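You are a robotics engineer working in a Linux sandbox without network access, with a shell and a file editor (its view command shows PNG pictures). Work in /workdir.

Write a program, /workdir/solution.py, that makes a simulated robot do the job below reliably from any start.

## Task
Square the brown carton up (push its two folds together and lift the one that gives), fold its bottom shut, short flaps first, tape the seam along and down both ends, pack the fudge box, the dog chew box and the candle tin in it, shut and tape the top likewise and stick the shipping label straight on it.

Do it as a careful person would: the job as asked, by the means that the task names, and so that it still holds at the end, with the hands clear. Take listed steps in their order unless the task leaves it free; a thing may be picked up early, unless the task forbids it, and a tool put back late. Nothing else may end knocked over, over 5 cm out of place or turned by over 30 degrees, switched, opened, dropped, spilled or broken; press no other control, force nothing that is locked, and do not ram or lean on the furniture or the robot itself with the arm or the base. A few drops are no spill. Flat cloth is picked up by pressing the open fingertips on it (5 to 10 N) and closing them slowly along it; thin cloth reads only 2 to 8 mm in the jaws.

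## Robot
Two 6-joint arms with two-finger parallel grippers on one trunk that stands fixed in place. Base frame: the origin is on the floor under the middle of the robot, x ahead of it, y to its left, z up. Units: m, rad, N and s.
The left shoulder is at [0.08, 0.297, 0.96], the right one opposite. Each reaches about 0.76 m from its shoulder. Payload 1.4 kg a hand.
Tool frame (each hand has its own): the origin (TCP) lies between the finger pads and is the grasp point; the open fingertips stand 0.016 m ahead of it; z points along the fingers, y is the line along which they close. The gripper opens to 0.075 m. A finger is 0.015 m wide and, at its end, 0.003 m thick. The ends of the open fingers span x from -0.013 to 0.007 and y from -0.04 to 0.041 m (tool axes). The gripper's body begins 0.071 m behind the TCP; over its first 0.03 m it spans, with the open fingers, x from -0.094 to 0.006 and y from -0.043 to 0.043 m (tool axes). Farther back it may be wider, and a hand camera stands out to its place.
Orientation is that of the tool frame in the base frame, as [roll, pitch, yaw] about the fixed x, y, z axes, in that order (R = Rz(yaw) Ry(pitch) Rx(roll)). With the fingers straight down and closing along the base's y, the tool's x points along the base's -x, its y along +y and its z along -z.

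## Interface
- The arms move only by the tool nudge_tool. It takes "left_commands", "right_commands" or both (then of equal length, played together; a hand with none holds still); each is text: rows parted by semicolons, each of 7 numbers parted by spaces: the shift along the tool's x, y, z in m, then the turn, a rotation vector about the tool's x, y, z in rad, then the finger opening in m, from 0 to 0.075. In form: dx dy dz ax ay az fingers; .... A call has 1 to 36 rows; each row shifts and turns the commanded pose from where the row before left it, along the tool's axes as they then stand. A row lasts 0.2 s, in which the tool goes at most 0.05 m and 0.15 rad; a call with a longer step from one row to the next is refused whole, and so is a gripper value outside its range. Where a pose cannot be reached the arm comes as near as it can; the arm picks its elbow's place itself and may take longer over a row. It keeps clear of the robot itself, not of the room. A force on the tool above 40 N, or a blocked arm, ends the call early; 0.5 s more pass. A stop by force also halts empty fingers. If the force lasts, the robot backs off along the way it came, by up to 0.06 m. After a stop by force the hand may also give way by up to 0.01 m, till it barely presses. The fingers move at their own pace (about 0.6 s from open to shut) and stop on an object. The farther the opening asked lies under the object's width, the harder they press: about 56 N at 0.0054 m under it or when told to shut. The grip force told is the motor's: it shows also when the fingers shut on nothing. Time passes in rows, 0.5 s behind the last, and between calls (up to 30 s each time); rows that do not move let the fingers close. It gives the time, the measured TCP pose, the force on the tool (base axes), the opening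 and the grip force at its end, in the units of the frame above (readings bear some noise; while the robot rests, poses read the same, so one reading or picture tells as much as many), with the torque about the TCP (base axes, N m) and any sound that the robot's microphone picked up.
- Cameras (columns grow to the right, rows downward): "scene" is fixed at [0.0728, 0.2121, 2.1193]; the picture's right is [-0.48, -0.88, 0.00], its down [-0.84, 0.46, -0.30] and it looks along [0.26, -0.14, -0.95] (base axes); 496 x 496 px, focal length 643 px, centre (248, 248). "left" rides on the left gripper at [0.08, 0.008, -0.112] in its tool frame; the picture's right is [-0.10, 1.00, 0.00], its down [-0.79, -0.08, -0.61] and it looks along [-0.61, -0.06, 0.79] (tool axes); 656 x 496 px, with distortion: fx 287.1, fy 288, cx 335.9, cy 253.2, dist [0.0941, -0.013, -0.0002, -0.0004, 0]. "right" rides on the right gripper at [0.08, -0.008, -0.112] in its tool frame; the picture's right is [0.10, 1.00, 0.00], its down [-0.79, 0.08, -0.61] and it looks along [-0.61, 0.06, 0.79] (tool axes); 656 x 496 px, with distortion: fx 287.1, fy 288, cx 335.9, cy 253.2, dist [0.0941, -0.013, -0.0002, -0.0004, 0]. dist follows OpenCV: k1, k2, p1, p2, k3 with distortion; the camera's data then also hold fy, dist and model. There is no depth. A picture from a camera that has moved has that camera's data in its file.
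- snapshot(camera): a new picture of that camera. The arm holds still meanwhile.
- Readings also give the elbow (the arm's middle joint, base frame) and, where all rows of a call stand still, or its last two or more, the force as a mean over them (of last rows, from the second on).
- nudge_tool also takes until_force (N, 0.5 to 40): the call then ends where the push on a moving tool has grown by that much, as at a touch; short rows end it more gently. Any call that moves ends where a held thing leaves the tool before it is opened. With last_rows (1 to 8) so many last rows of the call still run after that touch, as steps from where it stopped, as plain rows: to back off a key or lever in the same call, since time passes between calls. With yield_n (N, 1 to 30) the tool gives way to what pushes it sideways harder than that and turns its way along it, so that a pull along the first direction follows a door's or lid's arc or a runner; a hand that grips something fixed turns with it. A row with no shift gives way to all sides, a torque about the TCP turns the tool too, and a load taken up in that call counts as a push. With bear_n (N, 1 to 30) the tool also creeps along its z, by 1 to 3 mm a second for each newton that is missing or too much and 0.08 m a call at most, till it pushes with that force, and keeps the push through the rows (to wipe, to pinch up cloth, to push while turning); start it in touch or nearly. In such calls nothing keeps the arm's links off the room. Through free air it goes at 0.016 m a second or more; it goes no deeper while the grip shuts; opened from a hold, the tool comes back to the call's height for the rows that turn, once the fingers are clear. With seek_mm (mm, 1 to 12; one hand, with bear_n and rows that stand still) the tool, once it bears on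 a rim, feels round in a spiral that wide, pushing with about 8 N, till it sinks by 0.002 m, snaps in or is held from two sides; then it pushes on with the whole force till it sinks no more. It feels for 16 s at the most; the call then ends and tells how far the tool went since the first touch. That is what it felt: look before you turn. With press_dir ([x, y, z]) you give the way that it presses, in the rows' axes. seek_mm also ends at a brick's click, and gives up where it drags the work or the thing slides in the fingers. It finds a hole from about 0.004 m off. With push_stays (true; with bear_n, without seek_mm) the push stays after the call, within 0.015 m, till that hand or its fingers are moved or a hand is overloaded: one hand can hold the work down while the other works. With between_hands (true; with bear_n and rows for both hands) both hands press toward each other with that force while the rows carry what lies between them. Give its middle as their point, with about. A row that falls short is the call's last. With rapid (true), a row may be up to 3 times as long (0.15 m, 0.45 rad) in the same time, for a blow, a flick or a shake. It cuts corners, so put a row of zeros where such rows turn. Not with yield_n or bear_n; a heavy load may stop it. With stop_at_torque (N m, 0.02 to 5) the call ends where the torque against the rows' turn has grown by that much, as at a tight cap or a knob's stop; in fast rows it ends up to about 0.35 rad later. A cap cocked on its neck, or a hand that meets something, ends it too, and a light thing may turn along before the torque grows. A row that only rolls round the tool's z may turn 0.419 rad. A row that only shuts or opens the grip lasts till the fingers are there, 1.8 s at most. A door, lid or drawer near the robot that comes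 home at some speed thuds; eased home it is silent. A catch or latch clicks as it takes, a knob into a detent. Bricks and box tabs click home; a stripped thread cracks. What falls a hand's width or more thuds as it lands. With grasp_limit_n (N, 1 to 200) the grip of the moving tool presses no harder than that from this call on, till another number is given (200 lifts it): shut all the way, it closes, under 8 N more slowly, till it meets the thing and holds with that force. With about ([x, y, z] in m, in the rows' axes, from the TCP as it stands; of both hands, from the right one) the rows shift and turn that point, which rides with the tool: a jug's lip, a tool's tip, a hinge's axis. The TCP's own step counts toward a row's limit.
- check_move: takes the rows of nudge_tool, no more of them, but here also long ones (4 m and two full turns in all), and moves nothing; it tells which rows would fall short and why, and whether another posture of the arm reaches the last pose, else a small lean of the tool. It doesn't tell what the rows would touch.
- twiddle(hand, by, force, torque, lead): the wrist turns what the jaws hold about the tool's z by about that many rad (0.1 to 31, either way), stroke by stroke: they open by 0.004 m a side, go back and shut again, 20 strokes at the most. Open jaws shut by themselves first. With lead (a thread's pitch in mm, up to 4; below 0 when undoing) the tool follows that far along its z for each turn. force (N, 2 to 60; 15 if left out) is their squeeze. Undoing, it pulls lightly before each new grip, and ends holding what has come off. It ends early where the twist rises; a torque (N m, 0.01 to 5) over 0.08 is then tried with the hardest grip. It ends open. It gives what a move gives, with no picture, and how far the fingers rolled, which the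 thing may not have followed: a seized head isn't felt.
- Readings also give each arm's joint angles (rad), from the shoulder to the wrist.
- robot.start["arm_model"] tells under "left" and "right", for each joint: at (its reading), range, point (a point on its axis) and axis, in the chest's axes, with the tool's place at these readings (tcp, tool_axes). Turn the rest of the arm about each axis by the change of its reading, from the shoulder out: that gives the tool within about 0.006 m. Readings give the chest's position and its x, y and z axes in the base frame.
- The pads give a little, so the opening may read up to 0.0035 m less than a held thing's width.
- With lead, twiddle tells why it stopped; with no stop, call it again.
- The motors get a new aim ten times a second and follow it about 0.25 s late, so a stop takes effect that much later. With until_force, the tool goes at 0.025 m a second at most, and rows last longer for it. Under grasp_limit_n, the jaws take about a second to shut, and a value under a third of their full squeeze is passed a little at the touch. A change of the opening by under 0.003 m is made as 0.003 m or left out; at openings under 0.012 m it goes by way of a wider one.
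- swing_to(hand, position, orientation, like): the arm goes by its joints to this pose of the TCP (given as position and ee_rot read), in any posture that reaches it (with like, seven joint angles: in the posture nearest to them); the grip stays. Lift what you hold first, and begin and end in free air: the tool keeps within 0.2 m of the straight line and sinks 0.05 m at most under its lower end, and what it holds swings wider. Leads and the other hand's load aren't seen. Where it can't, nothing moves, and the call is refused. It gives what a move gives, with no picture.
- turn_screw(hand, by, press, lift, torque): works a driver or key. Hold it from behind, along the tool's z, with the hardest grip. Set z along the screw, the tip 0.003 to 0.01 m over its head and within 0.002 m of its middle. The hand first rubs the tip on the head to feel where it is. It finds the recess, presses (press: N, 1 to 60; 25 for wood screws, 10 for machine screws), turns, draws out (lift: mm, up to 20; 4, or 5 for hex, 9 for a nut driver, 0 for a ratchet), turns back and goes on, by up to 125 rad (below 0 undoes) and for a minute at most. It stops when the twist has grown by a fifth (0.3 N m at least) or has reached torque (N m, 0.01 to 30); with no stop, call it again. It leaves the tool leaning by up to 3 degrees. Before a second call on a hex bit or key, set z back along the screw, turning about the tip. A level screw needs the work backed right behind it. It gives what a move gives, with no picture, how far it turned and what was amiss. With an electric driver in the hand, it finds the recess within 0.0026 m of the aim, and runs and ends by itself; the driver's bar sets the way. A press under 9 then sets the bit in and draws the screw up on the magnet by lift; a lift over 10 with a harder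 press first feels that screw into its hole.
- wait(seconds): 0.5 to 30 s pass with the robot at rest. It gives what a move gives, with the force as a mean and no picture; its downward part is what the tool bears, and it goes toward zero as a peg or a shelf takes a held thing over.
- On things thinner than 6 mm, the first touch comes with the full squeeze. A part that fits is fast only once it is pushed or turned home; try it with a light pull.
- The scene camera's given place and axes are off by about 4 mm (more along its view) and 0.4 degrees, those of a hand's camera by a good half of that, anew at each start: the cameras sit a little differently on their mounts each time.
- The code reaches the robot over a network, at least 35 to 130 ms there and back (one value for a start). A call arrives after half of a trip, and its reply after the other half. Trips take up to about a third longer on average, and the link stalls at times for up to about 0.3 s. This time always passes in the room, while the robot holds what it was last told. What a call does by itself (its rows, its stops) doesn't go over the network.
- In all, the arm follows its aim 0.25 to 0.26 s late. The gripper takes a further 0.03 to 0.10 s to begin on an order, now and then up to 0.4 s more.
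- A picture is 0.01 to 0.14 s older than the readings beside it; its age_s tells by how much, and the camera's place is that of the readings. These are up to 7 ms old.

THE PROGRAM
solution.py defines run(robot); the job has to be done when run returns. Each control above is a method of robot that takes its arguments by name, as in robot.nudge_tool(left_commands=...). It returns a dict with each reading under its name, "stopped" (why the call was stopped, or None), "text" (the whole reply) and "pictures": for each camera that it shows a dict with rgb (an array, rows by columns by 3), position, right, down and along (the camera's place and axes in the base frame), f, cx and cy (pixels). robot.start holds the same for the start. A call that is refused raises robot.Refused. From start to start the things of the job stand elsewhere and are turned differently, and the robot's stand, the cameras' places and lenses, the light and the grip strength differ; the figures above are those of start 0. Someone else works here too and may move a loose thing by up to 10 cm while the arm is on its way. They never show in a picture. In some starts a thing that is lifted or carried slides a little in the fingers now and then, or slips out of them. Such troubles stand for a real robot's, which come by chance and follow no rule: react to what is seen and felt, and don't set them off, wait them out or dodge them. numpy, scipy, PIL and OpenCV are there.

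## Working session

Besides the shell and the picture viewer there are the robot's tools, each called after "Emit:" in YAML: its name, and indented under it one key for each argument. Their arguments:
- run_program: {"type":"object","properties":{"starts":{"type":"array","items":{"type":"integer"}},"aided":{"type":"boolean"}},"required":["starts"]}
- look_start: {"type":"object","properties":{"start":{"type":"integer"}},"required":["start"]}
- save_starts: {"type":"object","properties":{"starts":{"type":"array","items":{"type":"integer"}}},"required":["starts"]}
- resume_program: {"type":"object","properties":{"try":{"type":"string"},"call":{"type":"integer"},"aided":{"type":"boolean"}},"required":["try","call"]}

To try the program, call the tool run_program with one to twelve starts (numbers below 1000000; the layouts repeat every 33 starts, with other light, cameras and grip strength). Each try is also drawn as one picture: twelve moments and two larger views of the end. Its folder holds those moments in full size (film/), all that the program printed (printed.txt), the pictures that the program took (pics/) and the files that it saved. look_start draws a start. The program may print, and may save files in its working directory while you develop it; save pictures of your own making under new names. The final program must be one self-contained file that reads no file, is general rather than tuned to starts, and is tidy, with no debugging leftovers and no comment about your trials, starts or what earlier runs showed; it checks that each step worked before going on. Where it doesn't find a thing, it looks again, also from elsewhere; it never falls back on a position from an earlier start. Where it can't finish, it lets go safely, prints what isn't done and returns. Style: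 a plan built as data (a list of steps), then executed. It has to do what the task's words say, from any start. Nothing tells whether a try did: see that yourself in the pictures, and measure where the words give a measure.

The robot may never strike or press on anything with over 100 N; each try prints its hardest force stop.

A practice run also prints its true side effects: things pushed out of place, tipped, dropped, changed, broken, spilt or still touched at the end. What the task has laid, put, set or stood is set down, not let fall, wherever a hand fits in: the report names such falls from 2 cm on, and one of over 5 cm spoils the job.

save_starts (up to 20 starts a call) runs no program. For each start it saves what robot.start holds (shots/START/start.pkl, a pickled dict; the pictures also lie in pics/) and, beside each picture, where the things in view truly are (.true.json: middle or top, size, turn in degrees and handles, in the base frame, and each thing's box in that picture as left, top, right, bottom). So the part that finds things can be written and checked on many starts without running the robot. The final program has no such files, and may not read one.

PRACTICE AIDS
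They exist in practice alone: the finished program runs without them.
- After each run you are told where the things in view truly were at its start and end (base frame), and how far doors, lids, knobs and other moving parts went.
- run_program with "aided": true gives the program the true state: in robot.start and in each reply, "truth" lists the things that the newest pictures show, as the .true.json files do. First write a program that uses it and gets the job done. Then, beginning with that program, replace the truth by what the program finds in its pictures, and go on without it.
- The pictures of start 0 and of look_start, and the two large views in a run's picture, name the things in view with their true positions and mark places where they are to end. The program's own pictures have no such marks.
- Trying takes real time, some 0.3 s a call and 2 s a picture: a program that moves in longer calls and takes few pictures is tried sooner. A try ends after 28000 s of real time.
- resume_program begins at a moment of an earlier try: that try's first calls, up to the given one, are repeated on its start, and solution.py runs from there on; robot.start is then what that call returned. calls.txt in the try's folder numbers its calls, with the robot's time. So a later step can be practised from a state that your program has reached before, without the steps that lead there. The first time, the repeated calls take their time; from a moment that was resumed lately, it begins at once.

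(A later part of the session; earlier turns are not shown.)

```bash
cd /workdir; cat src/f_goods.py
```

```text
from e_carton import *

# ---------------------------------------------------------------- handling the goods and the tape gun

Good = namedtuple("Good", "hand width height lean berth")
GOODS = {FUDGE: Good("left", 0.052, 0.036, -20, (0.036, -0.055)), CHEWS: Good("left", 0.055, 0.04, -20, (-0.036, -0.055)),
         TIN: Good("right", 0.055, 0.04, -30, (0, 0.062))}
ROLLER, MIDDLE = np.array([0.14, -0.048, 0.029]), np.array([0.01, 0, 0.029])
TAPING_GRASP = tip([-0.055, -0.018, 0.005], dipped(X, 78), x=X)
MOVING_GRASPS = [tip([x, -0.018, 0.014], dipped(X, pitch), x=-X) for x in (-0.06, -0.08) for pitch in (90, 78, 66)]


def rolling(y, z, tilt):
    """The tape gun, nose down, with its roller at this place."""
    R = np.array([[0, 0, -1], [-sin(tilt), -cos(tilt), 0], [-cos(tilt), sin(tilt), 0]])
    return pose([0, y, z] - R @ ROLLER, R)


GUN_READY = frame([0.46, -0.36, 29]) @ rolling(0, 0.18, 0)


def grasp_of(name, heading, lean, offset=0.0):
    """The hand on one of the goods, with its camera toward this heading."""
    R = axes(-UP * cos(lean) + level(heading) * sin(lean), x=level(heading))
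    return pose(offset * level(heading) + UP * (GOODS[name].height - 0.006), R)


def grasps_of(name, leans):
    if name == TIN:
        return [grasp_of(name, heading, lean) for lean in leans for heading in range(0, 360, 30)]
    return [grasp_of(name, heading, lean, offset) for lean in leans for heading in (0, 180) for offset in (0.008, 0.022)]


def hand_for(name):
    return GOODS[name].hand if name in GOODS else "right"


def jaws_for(name):
    return min(OPEN, GOODS[name].width + 0.018) if name in GOODS else 0.055


def best_grasp(bench, name, grasps, *places, others=None):
    """The grasp that is best in reach and clear of other things at all these places, or None."""
    others = bench.bodies(name) + bench.carton_body() if others is None else others
    best, rating = None, 0
    for H in grasps:
        poses = [frame(x) @ H for x in places]
        pieces = [np.vstack([p, p + UP * 0.06]) for T in poses for p in hand_pieces(T, jaws_for(name))]
        clear = min(room(pieces, others), 0.012) - 0.002
        if clear > 0:
            ease = min(bench.rig.ease(hand_for(name), *poses, *[shifted(T, UP * 0.05) for T in poses]), 0.17)
            if ease * clear > rating:
                best, rating = H, ease * clear
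            if rating > 0.00169:
                break
    return best


def pick(bench, name, grasps, *also_at):
    """Hovers over a thing till it is seen to lie still there, grips it and gives the grasp."""
    rig, hand = bench.rig, hand_for(name)
    for _ in range(5):
        seen = bench.place(name)
        H = best_grasp(bench, name, grasps, seen, *also_at)
        if H is None:
            raise Trouble("the hand has no room at the " + name)
        hover = shifted(frame(seen) @ H, UP * 0.075)
        bench.travel({hand: jaws_for(name)}, **{hand: hover})
        bench.find(name, hand)
        now = bench.places[name]
        now[2] = seen[2] + wrap(now[2] - seen[2], 360 if name == GUN else 180)
        if np.linalg.norm((now - seen) * [1, 1, 0.001]) < 0.012 and gap(rig.aimed(hand), hover)[0] < 0.03:
            break
    else:
        raise Trouble("the %s does not lie still" % name)
    T = frame(now) @ H
    rig.move(step=0.015, rest=1, **{hand: [shifted(T, UP * 0.045), T]})
    rig.grip(200 if name == GUN else 15, **{hand: 0})
    bench.held = Held(hand, name, H, bench.places.pop(name))
    check_held(bench)
    return H


def still_held(bench):
    width = GOODS[bench.held.name].width if bench.held.name in GOODS else 0.022
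    return width - 0.007 < bench.rig.width(bench.held.hand) < width + 0.005


def check_held(bench):
    if not still_held(bench):
        raise Trouble("the %s is not between the fingers" % bench.held.name)


def loaded(bench, G, force=np.zeros(3)):
    """The pose to aim for so that the held thing rests at G, with this force on the tape gun's roller."""
    hand, name, grasp, _ = bench.held
    return bench.rig.braced(hand, G @ grasp, (carried(G, MIDDLE), -UP * (5 if name == GUN else 1.5)), (carried(G, ROLLER), force))


def set_down(bench, place):
    """Lowers the held thing from just above a place on the board, lets go and looks where it lies."""
    rig, (hand, name, grasp, _) = bench.rig, bench.held
    T = frame(place) @ grasp
    rig.move(step=0.008, rest=1, **{hand: shifted(T, -UP * 0.002)})
    rig.grip(200, **{hand: jaws_for(name)})
    bench.held = None
    bench.places[name] = bench.last_seen[name] = place.copy()
    rig.move(step=0.025, rest=1, **{hand: shifted(T, UP * 0.085)})
    bench.find(name, hand)
    if np.linalg.norm(bench.places[name][:2] - place[:2]) > 0.02:
        raise Trouble("the %s is not where it was put" % name)


def put_back(bench):
    """Takes the held thing back to where it was picked up."""
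    rig, (hand, name, grasp, origin) = bench.rig, bench.held
    G = frame(origin)
    if name == GUN and (rig.at(hand) @ inverse(grasp))[2, 2] < 0.7:
        bench.travel(right=loaded(bench, GUN_READY))
        rig.move(turn=5.7, right=loaded(bench, shifted(G, UP * 0.13)))
    bench.travel(**{hand: loaded(bench, shifted(G, UP * 0.03))})
    set_down(bench, origin)


def way_out(bench):
    """The shortest shift along the board after which the thing just gripped can be lifted freely."""
    own, others = body(bench.held.name, bench.held.origin), bench.bodies() + bench.carton_body()
    shifts = [level(heading) * distance for distance in (0, 0.025, 0.05) for heading in range(0, 360, 45)]
    return max(shifts, key=lambda d: min(room([np.vstack([p + d / 2, p + d]) for p in own], others), 0.003) +
               min(room([np.vstack([p + d, p + d + UP * 0.1]) for p in own], others), 0.006))


def carry(bench, name, grasps, target):
    """Lifts a thing just clear of the others, and sets it down at another place on the board."""
    rig, hand = bench.rig, hand_for(name)
    H = pick(bench, name, grasps, target)
    start, end, out = frame(bench.held.origin) @ H, frame(target) @ H, way_out(bench)
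    swept = [np.vstack([p + out, q]) for p, q in zip(bench.load(hand, start), bench.load(hand, end))]
    passed = [p[:, 2].max() - BOARD for p in bench.bodies() + bench.carton_body() if room(swept, [p]) < 0.01]
    height = UP * (max(passed, default=0) + 0.02)
    rig.move(step=0.015, turn=4.6, rest=1, **{hand: [shifted(start, UP * 0.008), shifted(start, out + UP * 0.008),
                                                     shifted(start, out + height), shifted(end, height)]})
    check_held(bench)
    set_down(bench, target)


def on_board(bench, pieces, overhang):
    corners = carried(inverse(frame(bench.board)), np.vstack(pieces))
    return (np.abs(corners[:, :2]) < np.array([0.185, 0.46]) + overhang).all()


def places_near(bench, x, headings):
    """Places all over the board, the nearest to x first."""
    grid = itertools.product(np.arange(-0.16, 0.17, 0.02), np.arange(-0.44, 0.45, 0.02))
    spots = [carried(frame(bench.board), [a, b, 0])[:2] for a, b in grid]
    places = [np.r_[spot, heading] for spot in spots for heading in headings(spot)]
    return sorted(places, key=lambda p: np.linalg.norm((p - x) * [1, 1, 0.0007]))


def set_aside(bench, name, needed):
    """Moves one of the goods to the nearest place that is not needed and from which it can be packed."""
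    here, grasps = bench.places[name], grasps_of(name, (0, -20, 20, 35))
    grasps = [H for H in grasps if best_grasp(bench, name, [H], here) is not None]
    taken = needed + bench.bodies(name) + bench.carton_body()
    for x in places_near(bench, here, lambda _: [here[2]] if name == TIN else here[2] + np.arange(-90, 91, 30)):
        pieces = body(name, x)
        if grasps and on_board(bench, pieces, 0) and room(pieces, taken) > 0.018 \
                and best_grasp(bench, name, grasps_of(name, [GOODS[name].lean]), x) is not None \
                and best_grasp(bench, name, grasps, x) is not None:
            return carry(bench, name, grasps, x)
    raise Trouble("there is no free place for the " + name)


def gun_berth(bench, home):
    """The nearest place where the tape gun lies so that the wrist can take it for taping."""
    shoulder = bench.rig.arm["right"].points[0]
    busy = [carried(frame(work_spot(bench.board, purpose)), drum(0, 0, 0.19, (0, 0.2))) for purpose in ("taping", "folding")]
    for x in places_near(bench, home, lambda spot: [heading_of(spot - shoulder[:2]) + 68]):
        pieces = body(GUN, x)
        if on_board(bench, pieces[1:], 0.01) and room(pieces, busy) > 0.01 \
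                and best_grasp(bench, GUN, [TAPING_GRASP], x, others=[]) is not None \
                and best_grasp(bench, GUN, MOVING_GRASPS, x, home, others=[]) is not None:
            return x
    raise Trouble("the tape gun is out of reach")


def flat_target(bench):
    """Where the flat carton has to lie for squaring: where it is, if the hands can work there."""
    feeder = body(LABEL, bench.place(LABEL))
    middle = bench.board + [np.clip(0.44 - bench.board[0], -0.08, -0.03), -0.01, 0]
    for x, leeway, ease in ((bench.carton, 0.003, 0.08), (middle, 0.02, 0.2)):
        C = frame(under_wall(x))
        if abs(x[2]) < 16 and x[0] < min(0.5, bench.board[0] + 0.04) and bench.rig.ease("right", C @ fold_finger(0.3, 33)) > ease \
                and room(hand_pieces(C @ stop_finger(0.13, -0.002, 38), 0), feeder) > leeway:
            return x
    return middle + [0, -0.025, 0]


def make_room(bench):
    """Moves goods out of the way of the work, and slides the flat carton to where it can be squared."""
    for _ in range(7):
        flat = flat_target(bench)
        C, W = frame(under_wall(flat)), frame(work_spot(bench.board, "squaring") + UP * flat[2])
        needed = [np.vstack(FLAT(x)["brown"]) for x in np.linspace(bench.carton, flat, 7)]
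        needed += hand_pieces(C @ stop_finger(0.13, -0.002, 38), 0) + hand_pieces(C @ fold_finger(0.43, 0), 0)
        needed += hand_pieces(W @ stop_finger(0.125, 0.009, 55), 0)
        needed += [np.vstack([carried(T, box((-0.137, 0.137), (-0.15, 0.125), (0, 0.1))) for T in (C, W)])]
        needed += [carried(frame(work_spot(bench.board, purpose)), drum(0, 0, 0.16, (0, 0.2)))
                   for purpose in ("folding", "taping", "packing")]
        berth = gun_berth(bench, bench.place(GUN))
        needed += body(GUN, berth) + hand_pieces(frame(berth) @ TAPING_GRASP, jaws_for(GUN))
        in_way = [name for name in GOODS if room(body(name, bench.place(name)), needed) < 0.006]
        if in_way:
            free = [name for name in in_way if best_grasp(bench, name, grasps_of(name, (0, -20, 20)), bench.places[name]) is not None]
            set_aside(bench, (free + in_way)[0], needed)
        elif flat is not bench.carton:
            drag(bench, flat)
            bench.find_carton()
        else:
            return
    raise Trouble("things stay in the way")


def pack(bench, name):
    """Takes one of the goods and sets it down in its berth on the carton's floor."""
    rig, good = bench.rig, GOODS[name]
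    hand, grasps = good.hand, grasps_of(name, [good.lean])
    bench.park(*[h for h in HANDS if h != hand])
    if name not in bench.places and is_packed(bench, name):
        return
    if best_grasp(bench, name, grasps, bench.place(name)) is None:
        set_aside(bench, name, [])
    H = pick(bench, name, grasps)
    start, out = frame(bench.held.origin) @ H, way_out(bench)
    C = frame(bench.carton, 0.008) @ pose([0, 0, 0], rot(UP, SIDE[hand] * 90 - heading_of(H[:3, 0])))
    across, along = good.berth

    def inside(x, y, z, load=1.5):
        T = shifted(C, rot(UP, bench.carton[2]) @ [x, y, z]) @ H
        return rig.braced(hand, T, (T[:3, 3], -UP * load))
    entry = along + SIDE[hand] * 0.008
    rig.move(step=0.02, **{hand: [shifted(start, UP * 0.008), shifted(start, out + UP * 0.008), shifted(start, out + UP * 0.05)]})
    check_held(bench)
    rig.move(rest=1, **{hand: [shifted(start, out + UP * 0.225), inside(0, entry, 0.22)]})
    check_held(bench)
    rig.move(step=0.02, rest=1, **{hand: [inside(0, entry, 0.12), inside(across / 3.6, entry, 0.065)]})
    rig.move(step=0.012, rest=1, **{hand: [inside(across, along, 0.05), inside(across, along, 0.01), inside(across, along, -0.006, 0)]})
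    check_held(bench)
    bench.held = None
    rig.grip(200, **{hand: good.width + 0.008})
    rig.move(step=0.02, **{hand: [inside(0.95 * across, along, 0.04, 0), inside(0, entry, 0.08, 0), inside(0, entry, 0.22, 0)]})
    if not is_packed(bench, name):
        raise Trouble("the %s is not in the carton" % name)


def is_packed(bench, name):
    """Looks into the carton, and tells whether the thing lies there below the rim."""
    hand, C = GOODS[name].hand, frame(bench.carton)
    bench.watch([hand], carried(C, [0, GOODS[name].berth[1], 0.04]), (-0.04, 0.1, 0.32))
    view, = bench.look(hand)
    inner = view.cover([carried(C, box((-0.083, 0.083), (-0.118, 0.118), (0.008, 0.05)))])
    return np.sum(inner * view.free * (view.like(THINGS[name].colour) > 0)) > 250
```

```bash
cd /workdir; cat src/g_tape.py src/h_plan.py; cat dev/wrap.py
```

```text
from f_goods import *

# ---------------------------------------------------------------- taping and labelling
# A stage of the tape gun's way: its speed (m a row), and points with the roller's place along the seam and
# above the top, the gun's tilt, and the force of the carton on the roller along the seam and upward.

TAPE_ON = [(0.02, [(-0.17, -0.042, -20, 0, 0)]),
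           (0.008, [(-0.135, -0.042, -20, 0, 0), (-0.135, -0.042, -20, -5, 0)])]
TAPE_UP = [(-0.135, z, -20 + 120 * (z + 0.03), -5, 0) for z in (-0.028, -0.015, -0.005, 0.003, 0.01, 0.017, 0.024)]
TAPE_OVER = [(0.006, [(-0.113, 0.0125, -7, -1, 3), (-0.104, 0.0125, 0, 0, 5)]),
             (0.008, [(-0.05, 0.0125, 5, 0, 5)])]
TAPE_OFF = [(0.008, [(0.03, 0.0125, 15, -0.5, 5), (0.08, 0.0125, 38, -0.5, 5)]),
            (0.007, [(0.11, 0.0125, 44, 0, 5)]),
            (0.005, [(0.122, 0.0125, 48, 0, 4), (0.14, 0.01, 52, 0, 2.5)]),
            (0.008, [(0.14, -0.008, 52, 0, 0), (0.135, -0.012, 52, 5, 0)]),
            (0.008, [(0.135, -0.025, 52, 5, 0)]),
            (0.008, [(0.135, -0.045, 52, 5, 0)]),
            (0.008, [(0.135, -0.045, 36, 4, 0)]),
            (0.015, [(0.145, -0.045, 34, 0, 0), (0.17, -0.04, 30, 0, 0), (0.19, 0, 20, 0, 0), (0.17, 0.06, 10, 0, 0)]),
            (0.025, [(0, 0.06, 0, 0, 0), (-0.2, 0.05, -5, 0, 0)])]


def ready_gun(bench):
    """Turns the tape gun on the board so that it can be taken for taping."""
    if bench.gun_home is None:
        bench.gun_home = bench.place(GUN).copy()
    if best_grasp(bench, GUN, [TAPING_GRASP], bench.place(GUN)) is None:
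        carry(bench, GUN, MOVING_GRASPS, gun_berth(bench, bench.gun_home))


def take_gun(bench):
    """Lifts the tape gun, turns it nose down and looks how it sits in the fingers."""
    rig = bench.rig
    H = pick(bench, GUN, [TAPING_GRASP])
    rig.move(step=0.02, right=shifted(rig.aimed("right"), UP * 0.15))
    rig.move(turn=5.7, rest=3, right=loaded(bench, GUN_READY))
    check_held(bench)
    views, T = bench.look("right", "scene"), rig.at("right")

    def shape(x):
        return {"red": [carried(T @ twist(x) @ inverse(H), piece) for piece in THINGS[GUN].pieces]}
    x = climb(views, shape, np.zeros(6), [0.004, 0, 0.004, 0, 0.05, 0])
    fit = refine(views, shape, x, [0.006, 0.001, 0.004, 0.01, 0.1, 0.01], mean=np.zeros(6))
    bench.held = bench.held._replace(grasp=H @ inverse(twist(fit.x)))
    if fit.support < WELL_SEEN or abs(fit.x[4]) > 0.35:
        raise Trouble("the tape gun sits askew in the fingers")


def return_gun(bench):
    carry(bench, GUN, MOVING_GRASPS, bench.gun_home)


def hold_shut(bench):
    """Presses both long flaps down with the open left fingers, one on each."""
    rig, C = bench.rig, frame(bench.carton, bench.shape.hinge + 0.002)

    def hand(height, force):
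        return rig.pushing("left", C @ tip([0, 0.07, height], dipped(-Y, 62), x=Y), -UP * force)
    bench.travel({"left": OPEN}, left=hand(0.11, 0))
    rig.move(rest=1, left=hand(0.075, 0))
    rig.move(step=0.015, left=[hand(0.04, 2), hand(0.025, 6)])
    rig.move(step=0.008, rest=2, jaws={"left": 0.055}, left=hand(0, 16))
    if rig.fingertips("left")[2] > C[2, 3] + 0.012:
        raise Trouble("the long flaps do not go flat")
    bench.carton[4:] = 90, 86, 90, 86
    bench.find_carton(["right"], steps=(0.008, 0.008, 4, 0, 0, 0, 0, 0))


def tape_seam(bench):
    """Rolls one strip up the right end, along the seam and down the left end, while the left hand steadies."""
    rig = bench.rig
    slide(bench, "taping")
    ready_gun(bench)
    hold_shut(bench)
    take_gun(bench)
    C = frame(bench.carton, bench.shape.hinge + 0.002)
    beside = tip(carried(C, [0.062, 0.05, 0]), dipped(level(-100), 33), x=level(80))

    def gun(y, z, tilt, along, up):
        return loaded(bench, C @ rolling(y, z, tilt), C[:3, :3] @ [0, along, up])

    def steadying(along):
        return rig.pushing("left", beside, C[:3, :3] @ [0, 0.7 * max(along, 0), -14])

    def roller():
        return carried(inverse(C) @ rig.at("right") @ inverse(bench.held.grasp), ROLLER)
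    for speed, points in TAPE_ON:
        rig.move(step=speed, rest=1, right=[gun(*point) for point in points])
    wall = roller()[1]
    for point in TAPE_UP:
        rig.move(step=0.008, rest=1, right=gun(*point))
        if roller()[1] > wall + 0.012 and roller()[2] > 0:
            break
    for speed, points in TAPE_OVER:
        rig.move(step=speed, rest=1, right=[gun(*point) for point in points])
        if roller()[2] < 0:
            raise Trouble("the roller does not come over the edge")
    rig.move(left=[shifted(rig.at("left"), UP * 0.03), shifted(beside, UP * 0.04)])
    rig.move(step=0.012, rest=1, jaws={"left": 0}, left=steadying(0))
    for speed, points in TAPE_OFF:
        rig.move(step=speed, rest=1, right=[gun(*point) for point in points], left=[steadying(point[3]) for point in points])
    rig.move(step=0.02, left=[rig.at("left"), shifted(rig.at("left"), UP * 0.06)])
    put_back(bench)
    bench.carton[4:] = 90
    covered = tape_cover(bench, bench.find_carton(steps=(0.008, 0.008, 4, 0, 0, 10, 0, 10)))
    if min(covered) < 0.75:
        raise Trouble("the tape covers only %s of right end, seam and left end" % np.round(covered, 2))


def tape_cover(bench, views):
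    """The shares of the right end's top 3 cm, the seam and the left end's top 3 cm that show tape."""
    C = frame(bench.carton, bench.shape.hinge + 0.002)
    down = np.outer(np.linspace(-0.03, -0.004, 8), UP)
    stretches = [(down - HALF_LENGTH * Y, -Y), (np.outer(np.linspace(-0.115, 0.115, 40), Y), UP), (down + HALF_LENGTH * Y, Y)]
    shares = []
    for points, normal in stretches:
        votes = np.zeros(len(points))
        for view in views:
            facing = unit(carried(inverse(C), view.place[:3, 3]) - points.mean(0)) @ normal
            pixels = view.project(carried(C, points[:, None] + np.outer([-0.06, -0.012, 0.012, 0.06], X)))
            redness = view.read(view.tint, pixels)[..., 0]
            taped = redness[:, 1:3].max(axis=1) > redness[:, [0, 3]].mean(axis=1) + 0.06
            votes += (facing > 0.2) * facing * view.read(view.free, pixels).all(axis=1) * np.where(taped, 1, -1)
        shares.append(np.mean(votes[votes != 0] > 0) if votes.any() else 0.0)
    return shares


def stick_label(bench):
    """Peels the label off by its free end, lays it along the far flap and presses it on."""
    rig = bench.rig
    bench.park("right")
    bench.find(LABEL)
    F = frame(bench.places[LABEL], 0.075)
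    T = tip([-0.041, 0, -0.003], dipped(X, 18), y=-UP)
    ready = F @ shifted(T, [-0.035, 0, 0.008])
    bench.travel({"left": 0.03}, left=F @ shifted(T, [-0.06, 0, 0.1]))
    rig.move(rest=1, left=ready)
    rig.settle("left", ready)
    corrected = rig.settle("left", ready)
    rig.move(step=0.01, rest=1, left=corrected(F @ T))
    rig.grip(200, left=0)
    rig.move(step=0.005, rest=1, left=corrected(F @ shifted(T, [-0.005, 0, 0.015])))
    rig.move(step=0.012, left=[corrected(F @ shifted(T, d)) for d in ([-0.03, 0, 0.06], [-0.05, 0, 0.13])])
    view, = bench.look("left")
    if view.share("white", carried(F, box(np.linspace(-0.05, 0.05, 11), np.linspace(-0.03, 0.03, 7), [0]))) > 0.4:
        raise Trouble("the label stays on its feeder")
    M = frame(bench.carton, UPRIGHT + 0.0025) @ pose([0.04, 0, 0])

    def laying(height):
        return M @ tip([0, np.sqrt(0.098 ** 2 - min(height, 0.056) ** 2) - 0.057, height + 0.003], dipped(-Y, 18), y=-UP)

    def presser(x, y, height, force=0.0):
        return rig.pushing("right", tip(carried(M, [x, y, height]), dipped(Y, 60), x=-Y), -UP * force)
    rig.move(rest=1, left=[shifted(laying(0.12), 0.03 * M[:3, 1]), laying(0.075)])
    corrected = rig.settle("left", laying(0.075))
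    for heights in ((0.056, 0.045, 0.03), (0.015, 0)):
        rig.move(step=0.006, rest=1, left=[corrected(laying(height)) for height in heights])
    bench.travel({"right": 0}, right=presser(0, -0.02, 0.03))
    rig.move(step=0.008, rest=1, right=presser(0, -0.02, 0, 6))
    rig.grip(left=0.012)
    rig.move(step=0.008, left=[shifted(rig.aimed("left"), M[:3, :3] @ d) for d in ([0, 0.03, 0.006], [0, 0.08, 0.03])])
    bench.park("left")
    last = 0, -0.02
    for spot in [(-0.02, -0.04), (0.02, -0.04), (0.02, 0), (-0.02, 0), (-0.02, 0.04), (0.02, 0.04)]:
        rig.move(step=0.015, rest=1, right=[presser(*last, 0.012), presser(*spot, 0.012), presser(*spot, 0, 6)])
        last = spot
    rig.move(step=0.02, right=presser(*last, 0.06))
    check_label(bench, M)


def check_label(bench, M):
    def shape(x):
        return {"white": [carried(frame(x, UPRIGHT + 0.003 - 0.075), LABEL_FACE)]}
    views = bench.find_carton(steps=(0.008, 0.008, 4, 0, 0, 0, 0, 0))
    x = climb(views, shape, np.r_[M[:2, 3], bench.carton[2] + 90], [0.01, 0.01, 6])
    fit = refine(views, shape, x, [0.02, 0.02, 10])
    if fit.support < WELL_SEEN or abs(wrap(fit.x[2] - bench.carton[2], 90)) > 6:
        raise Trouble("the label does not lie straight on the carton")
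from g_tape import *

# ---------------------------------------------------------------- the plan

Step = namedtuple("Step", "words action arguments", defaults=[()])
TRIES = 3
PLAN = [Step("calibrate and find the things", Bench.survey),
        Step("make room", make_room),
        Step("square the carton up", square_up),
        Step("set the walls square", true_up),
        Step("stand the carton bottom up", stand_up),
        Step("fold the short bottom flaps", fold_short_flaps),
        Step("fold the long bottom flaps", fold_long_flaps),
        Step("press them flat", press_long_flaps),
        Step("turn the carton for taping", slide, ["taping"]),
        Step("tape the bottom", tape_seam),
        Step("turn the carton back", slide, ["turning"]),
        Step("turn the carton over", turn_over),
        Step("pack the fudge box", pack, [FUDGE]),
        Step("pack the dog chew box", pack, [CHEWS]),
        Step("pack the candle tin", pack, [TIN]),
        Step("fold the short top flaps", fold_short_flaps),
        Step("fold the long top flaps", fold_long_flaps),
        Step("press them flat", press_long_flaps),
        Step("turn the carton for taping", slide, ["taping"]),
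        Step("tape the top", tape_seam),
        Step("put the tape gun back", return_gun),
        Step("stick the label on", stick_label),
        Step("clear the hands", Bench.park, HANDS)]


def let_go(bench):
    """Sets down whatever the hands hold, and takes them clear of the work."""
    rig, way_back, bench.way_back = bench.rig, bench.way_back, []
    for move in way_back:
        rig.move(step=0.015, turn=5, rest=1, **move)
    holding = [bench.held.hand] if bench.held and still_held(bench) else []
    bench.held = bench.held if holding else None
    ways = {h: shifted(rig.at(h), 0.04 * (UP - rig.at(h)[:3, 2])) for h in HANDS if h not in holding}
    rig.move(jaws={h: min(OPEN, max(0.035, rig.width(h) + 0.012)) for h in ways}, grasp_limit=200, **{h: rig.at(h) for h in ways})
    rig.move(step=0.015, **ways)
    bench.park(*ways)
    if holding:
        put_back(bench)
        bench.park(*holding)
    rig.anchor(*HANDS)


def attempt(bench, action, *arguments):
    """Gives what went wrong in the action, or None."""
    try:
        action(bench, *arguments)
    except (Trouble, bench.rig.robot.Refused) as trouble:
        return str(trouble)
    return None


def perform(bench, step):
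    """Does one step; if it goes wrong, lets go, looks at the carton again and tries anew."""
    for _ in range(TRIES):
        problem = attempt(bench, step.action, *step.arguments)
        if not problem:
            break
        any(attempt(bench, let_go) is None for _ in range(TRIES))
        if step is not PLAN[0] and attempt(bench, Bench.find_carton_anew):
            break
    return problem


def run(robot):
    bench = Bench(robot)
    for index, step in enumerate(PLAN):
        problem = perform(bench, step)
        if problem:
            print("Stopped, since %s. Not done: %s." % (problem, "; ".join(s.words for s in PLAN[index:])))
            return
    print("The carton is packed, taped and labelled.")

# ================= dev wrapper
import pickle, glob, traceback, time
_log = open('log.txt', 'w')
def log(*a): print(*a, file=_log, flush=True)
def ints(v, k=1): return ','.join('%d' % round(x) for x in np.asarray(v, float) * k)
TRUTH, CK, LOOKS, PICS, DEV = {}, {}, [], {}, dict(G=np.eye(4), prev={}, B=None, pending=[])
class Proxy:
    def __init__(s, robot): s.r, s.Refused, s.start, s.n = robot, robot.Refused, dict(robot.start), 0
    def __getattr__(s, name):
        f = getattr(s.r, name)
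        def call(**kw):
            s.n += 1; r = f(**kw)
            for t in r.get('truth') or []: TRUTH[t['name']] = t
            if name == 'snapshot':
                p = r['pictures'][kw['camera']]; cv2.imwrite('%03d%s.png' % (s.n, kw['camera'][0]), p['rgb'][..., ::-1])
                PICS[s.n] = {k: v for k, v in p.items() if k != 'rgb'}
            elif r.get('heard') and (VERBOSE or 'rip' not in str(r['heard'])): log('   heard', s.n, str(r['heard'])[:60])
            return r
        return call
def dump(b):
    r = b.rig
    return copy.deepcopy(dict(model={h: vars(a) for h, a in r.model.items()}, arm={h: vars(a) for h, a in r.arm.items()}, carm={h: vars(a) for h, a in b.calibration.arm.items()}, mount=b.calibration.mount,
        rig={k: v for k, v in vars(r).items() if k not in ('robot', 'reply', 'model', 'arm')}, shape='flat' if b.shape is FLAT else 'lying' if b.shape is lying else b.shape.hinge,
        bench={k: v for k, v in vars(b).items() if k not in ('rig', 'calibration', 'shape')}, n=r.robot.n, truth=TRUTH, G=DEV['G']))
def restore(b, d):
    def arms(D):
        out = {h: Arm.__new__(Arm) for h in D}
        for h in D: vars(out[h]).update(D[h], low=b.rig.model[h].low, high=b.rig.model[h].high)
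        return out
    b.rig.model, b.rig.arm = arms(d['model']), arms(d['arm']); b.calibration = Calibration(b.rig.model); b.calibration.arm = arms(d['carm']); b.calibration.mount = d['mount']
    vars(b.rig).update(d['rig']); vars(b).update(copy.deepcopy(d['bench'])); b.way_back = []; b.shape = {'flat': FLAT, 'lying': lying}.get(d['shape']) or Standing(d['shape'])
    b.rig.robot.n = d['n']; TRUTH.update(d['truth']); DEV['G'] = d['G']
def mapped(p, h):
    return np.r_[carried(DEV['G'], p)[:2], h + heading_of(DEV['G'][:3, 0])]
def true_carton(shape):
    t = TRUTH.get('brown carton')
    if not t: return None
    c, u = np.array(t['centre']), level(t['yaw']); fw = np.cross(UP, u); now = lambda n: TRUTH.get('brown carton ' + n, {}).get('now', np.nan); W = now('right wall')
    if shape is FLAT: return mapped(c + u * .085, t['yaw'] + 90)
    if shape is lying: return np.r_[mapped(c, t['yaw'] + 90), W]
    inv = shape.hinge == INVERTED; end = ' bottom flap' if inv else ' top flap'
    return np.r_[mapped(c + (u * cos(W) + fw * sin(W)) * .085 * (1 if inv else -1), t['yaw'] + 90), W if inv else 180 - W, [now(n + end) for n in (('left', 'front', 'right', 'back') if inv else ('left', 'back', 'right', 'front'))]]
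def scaled(x): return ints(np.nan_to_num(np.asarray(x) * np.r_[1000, 1000, np.ones(len(x) - 2)], nan=999))
def wrapm(cls, name):
    def deco(f):
        old = getattr(cls, name); setattr(cls, name, lambda self, *a, **k: f(old, self, *a, **k))
    return deco
@wrapm(Bench, 'shoot')
def _(old, b, cam):
    s = old(b, cam); s.view.meta = dict(n=b.rig.robot.n, cam=cam, joints=s.joints, widths=s.widths, pic=PICS[b.rig.robot.n]); return s
_refine = refine
def refine(views, *a, **k):
    DEV['fit'] = f = _refine(views, *a, **k); return f
def record(b, kind, views, arg):
    LOOKS.append(dict(kind=kind, arg=arg, state=dump(b), views=[v.meta for v in views])); pickle.dump(LOOKS, open('looks.pkl', 'wb'))
@wrapm(Bench, 'fit_carton')
def _(old, b, views, *a):
    record(b, 'carton', views, a); ok = old(b, views, *a); f = DEV['fit']; t = true_carton(b.shape)
    log('  #%d carton%s' % (len(LOOKS) - 1, '' if ok else ' FAIL'), scaled(f.x), 's%.2f d%.1f' % (f.support, doubt(f) * 1000), *(['err', scaled(f.x - t)] if t is not None else [])); return ok
@wrapm(Bench, 'spot')
def _(old, b, name, views, *a):
    record(b, 'thing', views, name); ok = old(b, name, views, *a); f = DEV['fit']; t = TRUTH.get('red tape gun' if name == GUN else name); e = []
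    if t: e = f.x - mapped(t['centre'], t['yaw'] + 90 * (name == LABEL)); e[2] = wrap(e[2], 180) * (name != TIN); e = ['err', scaled(e)]
    log('  #%d %s%s' % (len(LOOKS) - 1, name[:3], '' if ok else ' FAIL'), scaled(f.x), 's%.2f d%.1f' % (f.support, doubt(f) * 1000), *e); return ok
@wrapm(Calibration, 'solve')
def _(old, c, S, carton, board):
    out = old(c, S, carton, board); DEV['G'] = np.eye(4); t = true_carton(FLAT)
    if t is not None: DEV['G'] = frame(out[0]) @ inverse(frame(t))
    log('  calib', scaled(out[0]), scaled(out[1]), 'mis', ints(out[2]), 'sup', ints([s.fit.support for s in S], 10), 'gauge', t is not None and scaled(out[0] - t)); return out
def state(b, tag):
    def changed(key, text):
        if DEV['prev'].get(key) == text: return ''
        DEV['prev'][key] = text; return ' ' + key + text
    s = '   %d %s' % (b.rig.robot.n, tag)
    for key, n in (('C', 'brown carton'), ('G', 'red tape gun'), ('L', LABEL), ('Fu', FUDGE), ('Do', CHEWS), ('Ti', TIN)):
        c = TRUTH.get(n)
        if c: s += changed(key, '[%s y%.0f t%s]' % (ints(c['centre'], 1000), c.get('yaw'), c.get('tilt')))
    for n, t in sorted(TRUTH.items(), key=lambda a: a[0].split()[::-1]):
        if 'now' in t and 'back wall' not in n and 'left wall' not in n:
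            w = n.split()[2:]; s += changed(''.join(x[0] for x in w[:2]) if len(w) == 3 else 'W', '=%d' % round(t['now']))
    return s
def roller(b):
    t = TRUTH.get('red tape gun'); x = true_carton(b.shape)
    if not t or not b.held: return ''
    C = inverse(frame(x, b.shape.hinge + .002)) @ DEV['G']; c, h = carried(C, t['centre']), carried(C, t['handles'][0]); d = c - h
    th = np.degrees(np.arctan2(-d[1], -d[2])) - 10.1; R = rolling(0, 0, th)[:3, :3]; yaw = np.degrees(np.arctan2(d[0], np.hypot(d[1], d[2])))
    p = c + R @ (ROLLER * [1, 1, 0]) + X * d[0] * 1.45
    G = inverse(frame(b.carton, b.shape.hinge + .002)) @ b.rig.at('right') @ inverse(b.held.grasp)
    return ' true(%s th%.0f) mine(%s th%.0f)' % (ints(p, 1000), th, ints(carried(G, ROLLER), 1000), np.degrees(np.arctan2(-G[1, 0], -G[2, 0])))
@wrapm(Rig, 'move')
def _(old, r, *a, **k):
    try: old(r, *a, **k)
    finally:
        if DEV['step'] in VERBOSE or 'all' in VERBOSE:
            f = [f for f in traceback.extract_stack() if f.name not in ('_', '<lambda>', 'grip', 'settle')][-1]; s = state(DEV['B'], f.name[:6])
            for h in HANDS:
                if h in k: s += ' |%s e%s w%.0f' % (h[0], ints(r.at(h)[:3, 3] - r.aimed(h)[:3, 3], 1000), r.width(h) * 1000) + ' z%.0f' % (r.fingertips(h)[2] * 1000)
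            log(s.split(' G[')[0].split(' |')[0] + roller(DEV['B']) + ' |' + ' |'.join(s.split(' |')[1:]) if f.name == 'tape_seam' else s)
def spy(name, show):
    old = globals()[name]
    def f(*a, **k):
        out = old(*a, **k); log('  ' + name, show(out, *a)); return out
    globals()[name] = f
spy('tape_cover', lambda o, b, v: (record(b, 'tape', v, None), np.round(o, 2))[1])
spy('carry', lambda o, b, n, g, t: n + ' ' + scaled(t))
spy('take_gun', lambda o, b: ints(DEV['fit'].x, 1000) + ' s%.2f' % DEV['fit'].support)
spy('check_label', lambda o, b, *a: scaled(DEV['fit'].x) + ' s%.2f' % DEV['fit'].support)
_Trouble_init = Trouble.__init__
def _ti(s, m): log('  TROUBLE', str(m)[:230]); _Trouble_init(s, m)
Trouble.__init__ = _ti
_perform, _Bench, _run = perform, Bench.__init__, run
def _init(b, robot):
    if RESUME:
        s0 = pickle.load(open('/workdir/shots/0/start.pkl', 'rb')); robot.start['arm_model'] = s0['arm_model']; robot.start['chest position'] = s0['chest position']
    _Bench(b, robot); DEV['B'] = b
    for t in robot.start.get('truth') or []: TRUTH[t['name']] = t
    if RESUME: restore(b, pickle.load(open(sorted(glob.glob('/workdir/runs/%s*/ck.pkl' % RESUME), key=len)[0], 'rb'))[FIRST - 1])
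Bench.__init__ = _init
class Done(Exception): pass
def perform(b, step):
    k = DEV['k'] = DEV.get('k', -1) + 1; DEV['step'] = k
    if k < FIRST: return None
    if k > LAST: raise Done()
    t0 = time.process_time(); log('== %d %s' % (k, step.words)); out = _perform(b, step)
    log(state(b, 'END t%.0f cpu%.0f' % (b.rig.reply['clock'], time.process_time() - t0)))
    CK[k] = dump(b); pickle.dump(CK, open('ck.pkl', 'wb')); return out
def run(robot):
    try: _run(Proxy(robot))
    except Done: pass
    except Exception: log(traceback.format_exc()[-900:])
```

```bash
cd /workdir; grep -n -A8 "def watch" src_093/d_bench.py; cat dev/t56.py; cat dev/lib.py; ls runs | tail -30
```

```text
77:    def watch(self, hands, target, vantage, turn=0.0):
78-        """Points the hands' cameras at the target, each from its own side."""
79-        eyes = {h: target + rot(UP, turn) @ np.multiply(vantage, [1, SIDE[h], 1]) for h in hands}
80-        self.travel({h: OPEN for h in hands}, **{h: aim(np.maximum(eyes[h], [0.24, -1, 0]), target) for h in hands})
81-
82-    def survey(self):
83-        """Calibrates the arms and cameras on the flat carton, and finds all things."""
84-        self.park(*HANDS)
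85-        self.rig.anchor(*HANDS)
from lib import *
import sys
ims=[]
for run in sys.argv[1:]:
  D=sorted(glob.glob('/workdir/runs/%s*'%run),key=len)[0]
  for k,L in enumerate(pickle.load(open(D+'/looks.pkl','rb'))):
    if L['kind']!='tape': continue
    b,V,L=replay(run,k); C=frame(b.carton,b.shape.hinge+.002); down = np.outer(np.linspace(-0.03, -0.004, 8), UP)
    print(run,k,np.round(tape_cover(b,V),2),[(v.place[:3,3]*1000).astype(int) for v in V],[round(float(unit(carried(inverse(C), v.place[:3, 3]) - (down - HALF_LENGTH * Y).mean(0)) @ -Y),2) for v in V])
    for v in V[:2]:
        im=cv2.undistort(v.pic['rgb'],v.K,np.array(v.pic.get('dist',np.zeros(5))))[...,::-1].copy(); im[v.free==0]//=2
        for pts in (down-HALF_LENGTH*Y,down+HALF_LENGTH*Y):
            for p in v.project(carried(C, pts[:, None] + np.outer([-0.06, -0.012, 0.012, 0.06], X))).reshape(-1,2): cv2.circle(im,tuple(int(a) for a in p),1,(255,0,0),-1)
        ims.append(im)
    break
tile(ims,2)
import sys; sys.path.insert(0,'/workdir/src')
from h_plan import *
import pickle,glob,time
np.set_printoptions(precision=1,suppress=True,linewidth=170)
S0=pickle.load(open('/workdir/shots/0/start.pkl','rb')); MODEL={h:Arm(S0,h) for h in HANDS}
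def reading(r,h): return pose(r[h+'_position'],Rotation.from_euler('xyz',r[h+'_ee_rot']).as_matrix())
def joints(r,h): return MODEL[h].ik(reading(r,h),np.array(r[h+'_joint angles'])[JOINTS],slack=.35)[0]
def camera_of(f): return {'l':'left','r':'right','s':'scene'}[f.split('/')[-1][2]]
def mask(v,cam,r,ARM=MODEL):
    for h in HANDS:
        q=joints(r,h); P=hand_pieces(ARM[h].fk(q),r[h+'_width'])
        v.free=v.without(P[:3] if h==cam else P+link_pieces(ARM[h],q)).free
    if cam!='scene': v.free[335:]=0
def draw(v,rgb,shape,x,scale=1):
    im=cv2.undistort(rgb['rgb'],v.K,np.array(rgb.get('dist',np.zeros(5))))[...,::-1].copy(); im[v.free==0]//=2
    for c,pieces in shape(x).items():
        mix,n,d,hit=edges(v,c,pieces,3); uv=mix@v.project(np.vstack(pieces))
        for p,k,e in zip(uv,hit,d): cv2.circle(im,tuple(int(round(a)) for a in p),1,(0,255,0) if k and abs(e)<1.5 else (255,0,255),-1)
    return cv2.resize(im,None,fx=scale,fy=scale,interpolation=cv2.INTER_AREA)
def tile(ims,cols,name='a'):
    h=max(i.shape[0] for i in ims); w=max(i.shape[1] for i in ims); ims=[np.pad(i,((0,h-i.shape[0]),(0,w-i.shape[1]),(0,0))) for i in ims]
    ims+=[ims[0]*0]*(-len(ims)%cols); cv2.imwrite('/workdir/v/%s.png'%name,np.vstack([np.hstack(ims[i:i+cols]) for i in range(0,len(ims),cols)]))
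def calibrated(s):
    SG,c,b,cal,C,B,grey=pickle.load(open('/tmp/sg%d.pkl'%s,'rb')); return cal,C,B,grey
def loadview(f,cal,grey):
    d=pickle.load(open(f,'rb')); cam=camera_of(f); v=View(d['pic'],grey.get(cam))
    v.place=cal.place(cam,v.place,None if cam=='scene' else joints(d['last'],cam)); mask(v,cam,d['last'],cal.arm); v.pic=d['pic']; v.truth={t['name']:t for t in d['truth'] or []}; v.last=d['last']; v.cam=cam
    return v
class NoRobot:
    start=S0; n=0
def replay(run,k):
    D=sorted(glob.glob("/workdir/runs/%s*"%run))[0]; L=pickle.load(open(D+'/looks.pkl','rb'))[k]; d=L['state']; b=Bench(NoRobot())
    def arms(X):
        out={h:Arm.__new__(Arm) for h in X}
        for h in X: vars(out[h]).update(X[h],low=MODEL[h].low,high=MODEL[h].high)
        return out
    b.rig.model,b.rig.arm=arms(d['model']),arms(d['arm']); b.calibration=Calibration(b.rig.model); b.calibration.arm=arms(d['carm']); b.calibration.mount=d['mount']
    vars(b.rig).update(d['rig']); vars(b).update(d['bench']); b.shape={'flat':FLAT,'lying':lying}.get(d['shape']) or Standing(d['shape']); V=[]
    for m in L['views']:
        pic=dict(m['pic'],rgb=cv2.imread('%s/%03d%s.png'%(D,m['n'],m['cam'][0]))[...,::-1].copy())
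        v=b.develop(Shot(m['cam'],View(pic,b.grey[m['cam']]),m['joints'],m['widths'])); v.pic=pic; V.append(v)
    b.truth=d['truth']; b.G=d['G']
    return b,V,L
def show(b,V,shape=None,x=None,scale=.7,cols=3):
    return [draw(v.without(b.bodies()) if shape is None else v,v.pic,shape or b.shape,b.carton if x is None else x,scale) for v in V]
def checkpoint(run,k):
    D=sorted(glob.glob("/workdir/runs/%s*"%run),key=len)[0]; d=pickle.load(open(D+'/ck.pkl','rb'))[k]; b=Bench(NoRobot())
    def arms(X):
        out={h:Arm.__new__(Arm) for h in X}
        for h in X: vars(out[h]).update(X[h],low=MODEL[h].low,high=MODEL[h].high)
        return out
    b.rig.model,b.rig.arm=arms(d['model']),arms(d['arm']); b.calibration=Calibration(b.rig.model); b.calibration.arm=arms(d['carm']); b.calibration.mount=d['mount']
    vars(b.rig).update(d['rig']); vars(b).update(d['bench']); b.shape={'flat':FLAT,'lying':lying}.get(d['shape']) or Standing(d['shape']); b.truth=d['truth']
    return b
def dry(b,show=True):
    """moves only update the goal; prints joint rows"""
    def move(step=0.04, turn=7.8, jaws=None, rest=0, grasp_limit=None, **paths):
        r=b.rig; r.opening.update(jaws or {}); rows=r.trace({h: p if isinstance(p, list) else [p] for h, p in paths.items()}, step, turn)
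        for h in rows:
            if show is True or show==h:
                print(h,len(rows[h]),'rows'); print(np.round(np.degrees(rows[h][::max(1,len(rows[h])//8)]+rows[h][-1:])).astype(int))
            r.goal[h]=rows[h][-1]; r.sent[h]=r.model[h].fk(r.goal[h])
    b.rig.move=move; b.rig.joints=lambda h:b.rig.goal[h]
095_start14
096_start4
096_start5
097_start15
097_start16
097_start17
097_start18
097_start19
097_start20
097_start21
097_start22
097_start23
097_start24
097_start26
097_start29
098_start24
099_start24
100_start24
101_start25
101_start27
101_start28
101_start30
101_start32
101_start35
101_start39
101_start41
101_start45
101_start52
101_start64
101_start73
```

```bash
cd /workdir; cat dev/mock.py; cat dev/bat.sh dev/seg.sh dev/last.sh dev/ed.py
```

```text
from lib import *
from t27 import ALL
import h_plan, g_tape, f_goods, e_carton, d_bench, collections
NAME={FUDGE:FUDGE,CHEWS:CHEWS,TIN:TIN,GUN:'red tape gun',LABEL:LABEL}
def truth(s):
    T=ALL[s]; L=T[LABEL]; h=L['yaw']+90
    t=T.get('grey packing board'); b=np.r_[t['centre'][:2],t['yaw']+90] if t else np.r_[(np.array(L['centre'])-rot(UP,h)@[.095,.35,0])[:2],h]
    t=T['brown carton']; c=np.r_[(np.array(t['centre'])+level(t['yaw'])*.085)[:2],t['yaw']+90]
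    P={n:np.r_[T[n]['centre'][:2],T[n]['yaw']] for n in (FUDGE,CHEWS,TIN)}; P[TIN][2]=0
    P[GUN]=np.r_[carried(frame(b),[-.011,-.376,0])[:2],b[2]+10]; P[LABEL]=np.r_[L['centre'][:2],h]
    return b,c,P
class Fake:
    Refused=KeyError
    def __init__(s): s.start=dict(S0); s.n=0; s.rows=0
    def nudge_tool(s,**k):
        s.n+=1; r=dict(B.rig.reply); r['stopped']=None; s.rows+=len(next(v for a,v in k.items() if 'comm' in a).split(';'))
        for h in HANDS:
            T=B.rig.sent[h]; q=np.zeros(7); q[JOINTS]=B.rig.goal[h]
            r[h+'_position']=T[:3,3]; r[h+'_ee_rot']=Rotation.from_matrix(T[:3,:3]).as_euler('xyz'); r[h+'_joint angles']=q; r[h+'_width']=B.rig.opening[h]
        return r
    def wait(s,seconds): return B.rig.reply
REP=collections.OrderedDict(); STEP=['']; NP=[0]
def rep(kind,val):
    k=(STEP[0],kind); REP[k]=max(REP.get(k,-9e9),val)
def caller():
    import inspect
    return [f.function for f in inspect.stack(0)[2:8] if f.function not in('move','trace','grip','settle','roll','travel')][0]
_trace=Rig.trace; _j=Rig.joints
def slim(arm,q):
    T,p,_=arm.chain(q); ends=[*p[1:],carried(T,[-.044,0,-.11])]
    ball=np.vstack([.024*box(*[(-1,1)]*3),.04*np.eye(3),-.04*np.eye(3)])
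    return [np.vstack([a+ball,b+ball]) for a,b in zip(ends,ends[1:])]
def trace(self,paths,step,turn):
    out=_trace(self,paths,step,turn); who=caller(); STEP[0]=CUR[0]+'.'+who if who!=CUR[0] else who
    for h in paths:
        d,a=gap(self.arm[h].fk(out[h][-1]),paths[h][-1])
        if who not in('watch','survey','park'):
            if d>.003: rep(h[0]+' short',d*1000)
            if a>4: rep(h[0]+' lean',a)
        elif d>.02 or a>15: rep(h[0]+' lean',a)
        dq=np.abs(np.diff(np.array([self.goal[h]]+out[h]),axis=0)).max()
        if dq>.45: rep(h[0]+' jump',dq*57)
    if not CHECK: return out
    n=len(next(iter(out.values()))); b=B.board if B.board is not None else TR[0]
    leaf=np.array([[b[0]+.225,b[1]+y,.74] for y in(-.35,.35)]+[[b[0]+.35,b[1]+y,1.0] for y in(-.35,.35)])
    stand=box((-.2,.15),(-.5,.5),(.8,.88)); brd=box((.2,.9),(-1,1),(.7,BOARD))
    for k in list(range(1,n-1,2))+[n-1]:
        P={}
        for h in HANDS:
            q=out[h][k] if h in out else self.goal[h]; T=self.arm[h].fk(q)
            P[h]=hand_pieces(T,self.opening[h] or .02*(h=='right' and bool(B.held)))+slim(self.arm[h],q)
            if h=='right' and B.held and B.held.name==GUN and who!='carry' and who!='pick' and who!='set_down': P[h]+=B.load(h,T)
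        d=room(P['left'][2:9],P['right'][2:9])
        if d<.03: rep('arms',-d*1000)
        for h in out:
            for nm,O in [('leaf',[leaf]),('stand',[stand])]+[(nm[:3],body(nm,x)) for nm,x in B.places.items() if nm!=HELD[0] and not(nm==GUN and bool(B.held)) and not (nm==LABEL and who=='stick_label')]:
                d=room(P[h][:4]+P[h][5:],O)
                if d<.004: rep(h[0]+'-'+nm,-d*1000)
            if room(P[h][2:4]+P[h][5:9],[brd])<.004: rep(h[0]+'-board',0)
            if who in('watch','park','survey','pick','carry','pack','take_gun','put_back') or 'travel' in [f.function for f in __import__('inspect').stack(0)[1:4]]:
                d=room(P[h][2*(who=='pack'):4]+P[h][5:],B.carton_body()[who=='pack':])
                if d<.004: rep(h[0]+'-carton',-d*1000)
    return out
Rig.trace=trace
def first_sight(self,shot): return TR[0],TR[1]
Bench.first_sight=first_sight
def shoot(self,c): NP[0]+=1
Bench.shoot=shoot
class NV:
    def share(s,*a): return 0
Bench.look=lambda s,*c:[shoot(s,x) or NV() for x in c]
def survey(self):
    try: _survey(self)
    except AttributeError: pass
    self.board,self.carton,self.places=TR[0],TR[1],{k:v.copy() for k,v in TR[2].items()}
_survey=Bench.survey
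Bench.spot=lambda s,n,v:True; Bench.fit_carton=lambda s,v,st:True; Bench.check_grip=lambda *a:None; f_goods.still_held=lambda b:True; Rig.anchor=lambda *a:None; Rig.joints=lambda s,h:s.goal[h] if h in s.goal else _j(s,h); Rig.lag=lambda *a:0
def is_packed(bench,name):
    bench.watch([GOODS[name].hand],carried(frame(bench.carton),[0,GOODS[name].berth[1],.04]),(-.04,.1,.32)); return True
f_goods.is_packed=is_packed; g_tape.tape_cover=lambda b,v:[1]; g_tape.climb=lambda v,s,x,st:x; g_tape.refine=lambda v,s,x,*a,**k:Fit(x,0,1)
HELD=[None]; CUR=['']; MOVES=[]
_pick=pick
def pick2(b,n,*a): HELD[0]=n; return _pick(b,n,*a)
f_goods.pick=g_tape.pick=pick2
_carry=carry
def carry2(b,n,g,t): MOVES.append('%s %d'%(n[:3],np.linalg.norm((t-b.places[n])[:2])*1000)); return _carry(b,n,g,t)
f_goods.carry=g_tape.carry=carry2
_drag=drag
def drag2(b,t): MOVES.append('drag'); _drag(b,t)
f_goods.drag=drag2
def go(s,upto=99,check=True):
    global B,TR,CHECK
    CHECK=check; TR=truth(s); B=Bench(Fake()); REP.clear(); MOVES.clear(); NP[0]=0; t0=time.time()
    for st in PLAN[:upto]:
        CUR[0]=st.action.__name__; HELD[0]=None
        try: (survey if st is PLAN[0] else st.action)(B,*st.arguments)
        except Trouble as e: print('  TROUBLE',st.words,e); break
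    by=collections.OrderedDict()
    for (a,k),v in REP.items(): by.setdefault(a,[]).append('%s %d'%(k,abs(v)))
    print(s,'b',(TR[0][:2]*1000).astype(int),'calls',B.rig.robot.n,'rows',B.rig.robot.rows,'pics',NP[0],'t%d'%(time.time()-t0),MOVES,' | '.join(a+': '+', '.join(v) for a,v in by.items()),flush=True)
if __name__=='__main__':
    for s in eval(sys.argv[1]): go(s,*[eval(a) for a in sys.argv[2:]])
#!/bin/bash
# bat.sh RUNNO : compact logs of all starts of a run
cd /workdir/runs; N=${1:-$(ls | tail -1 | cut -c1-3)}
for d in ${N}_*; do echo "## $d $(cat $d/printed.txt | cut -c1-110)"; awk '/^==/{s=$2} /TROUBLE|FAIL|Error|calib |tape_cover|check_label|take_gun [-0-9]|  carry/{print s":"$0} /END/{e=$0} END{print s":"e}' $d/log.txt | cut -c1-${2:-170}; done; date
#!/bin/bash
# seg.sh RUNDIR steps-regex [width]
awk -v p="^($2)\$" '/^==/{on=($2~p)} on' /workdir/runs/$1/log.txt | grep -v "^ *[0-9]* travel *|" | grep -v "heard.*rip" | cut -c1-${3:-170}
#!/bin/bash
cd /workdir/runs; cd $(ls -d * | tail -1); ln -sfn $(pwd) /workdir/L; basename $(pwd); cat log.txt
def sub(p,*pairs):
    p='/workdir/'+p; s=open(p).read()
    for a,b in zip(pairs[::2],pairs[1::2]):
        assert s.count(a)==1,(p,a,s.count(a))
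        s=s.replace(a,b)
    open(p,'w').write(s)
```

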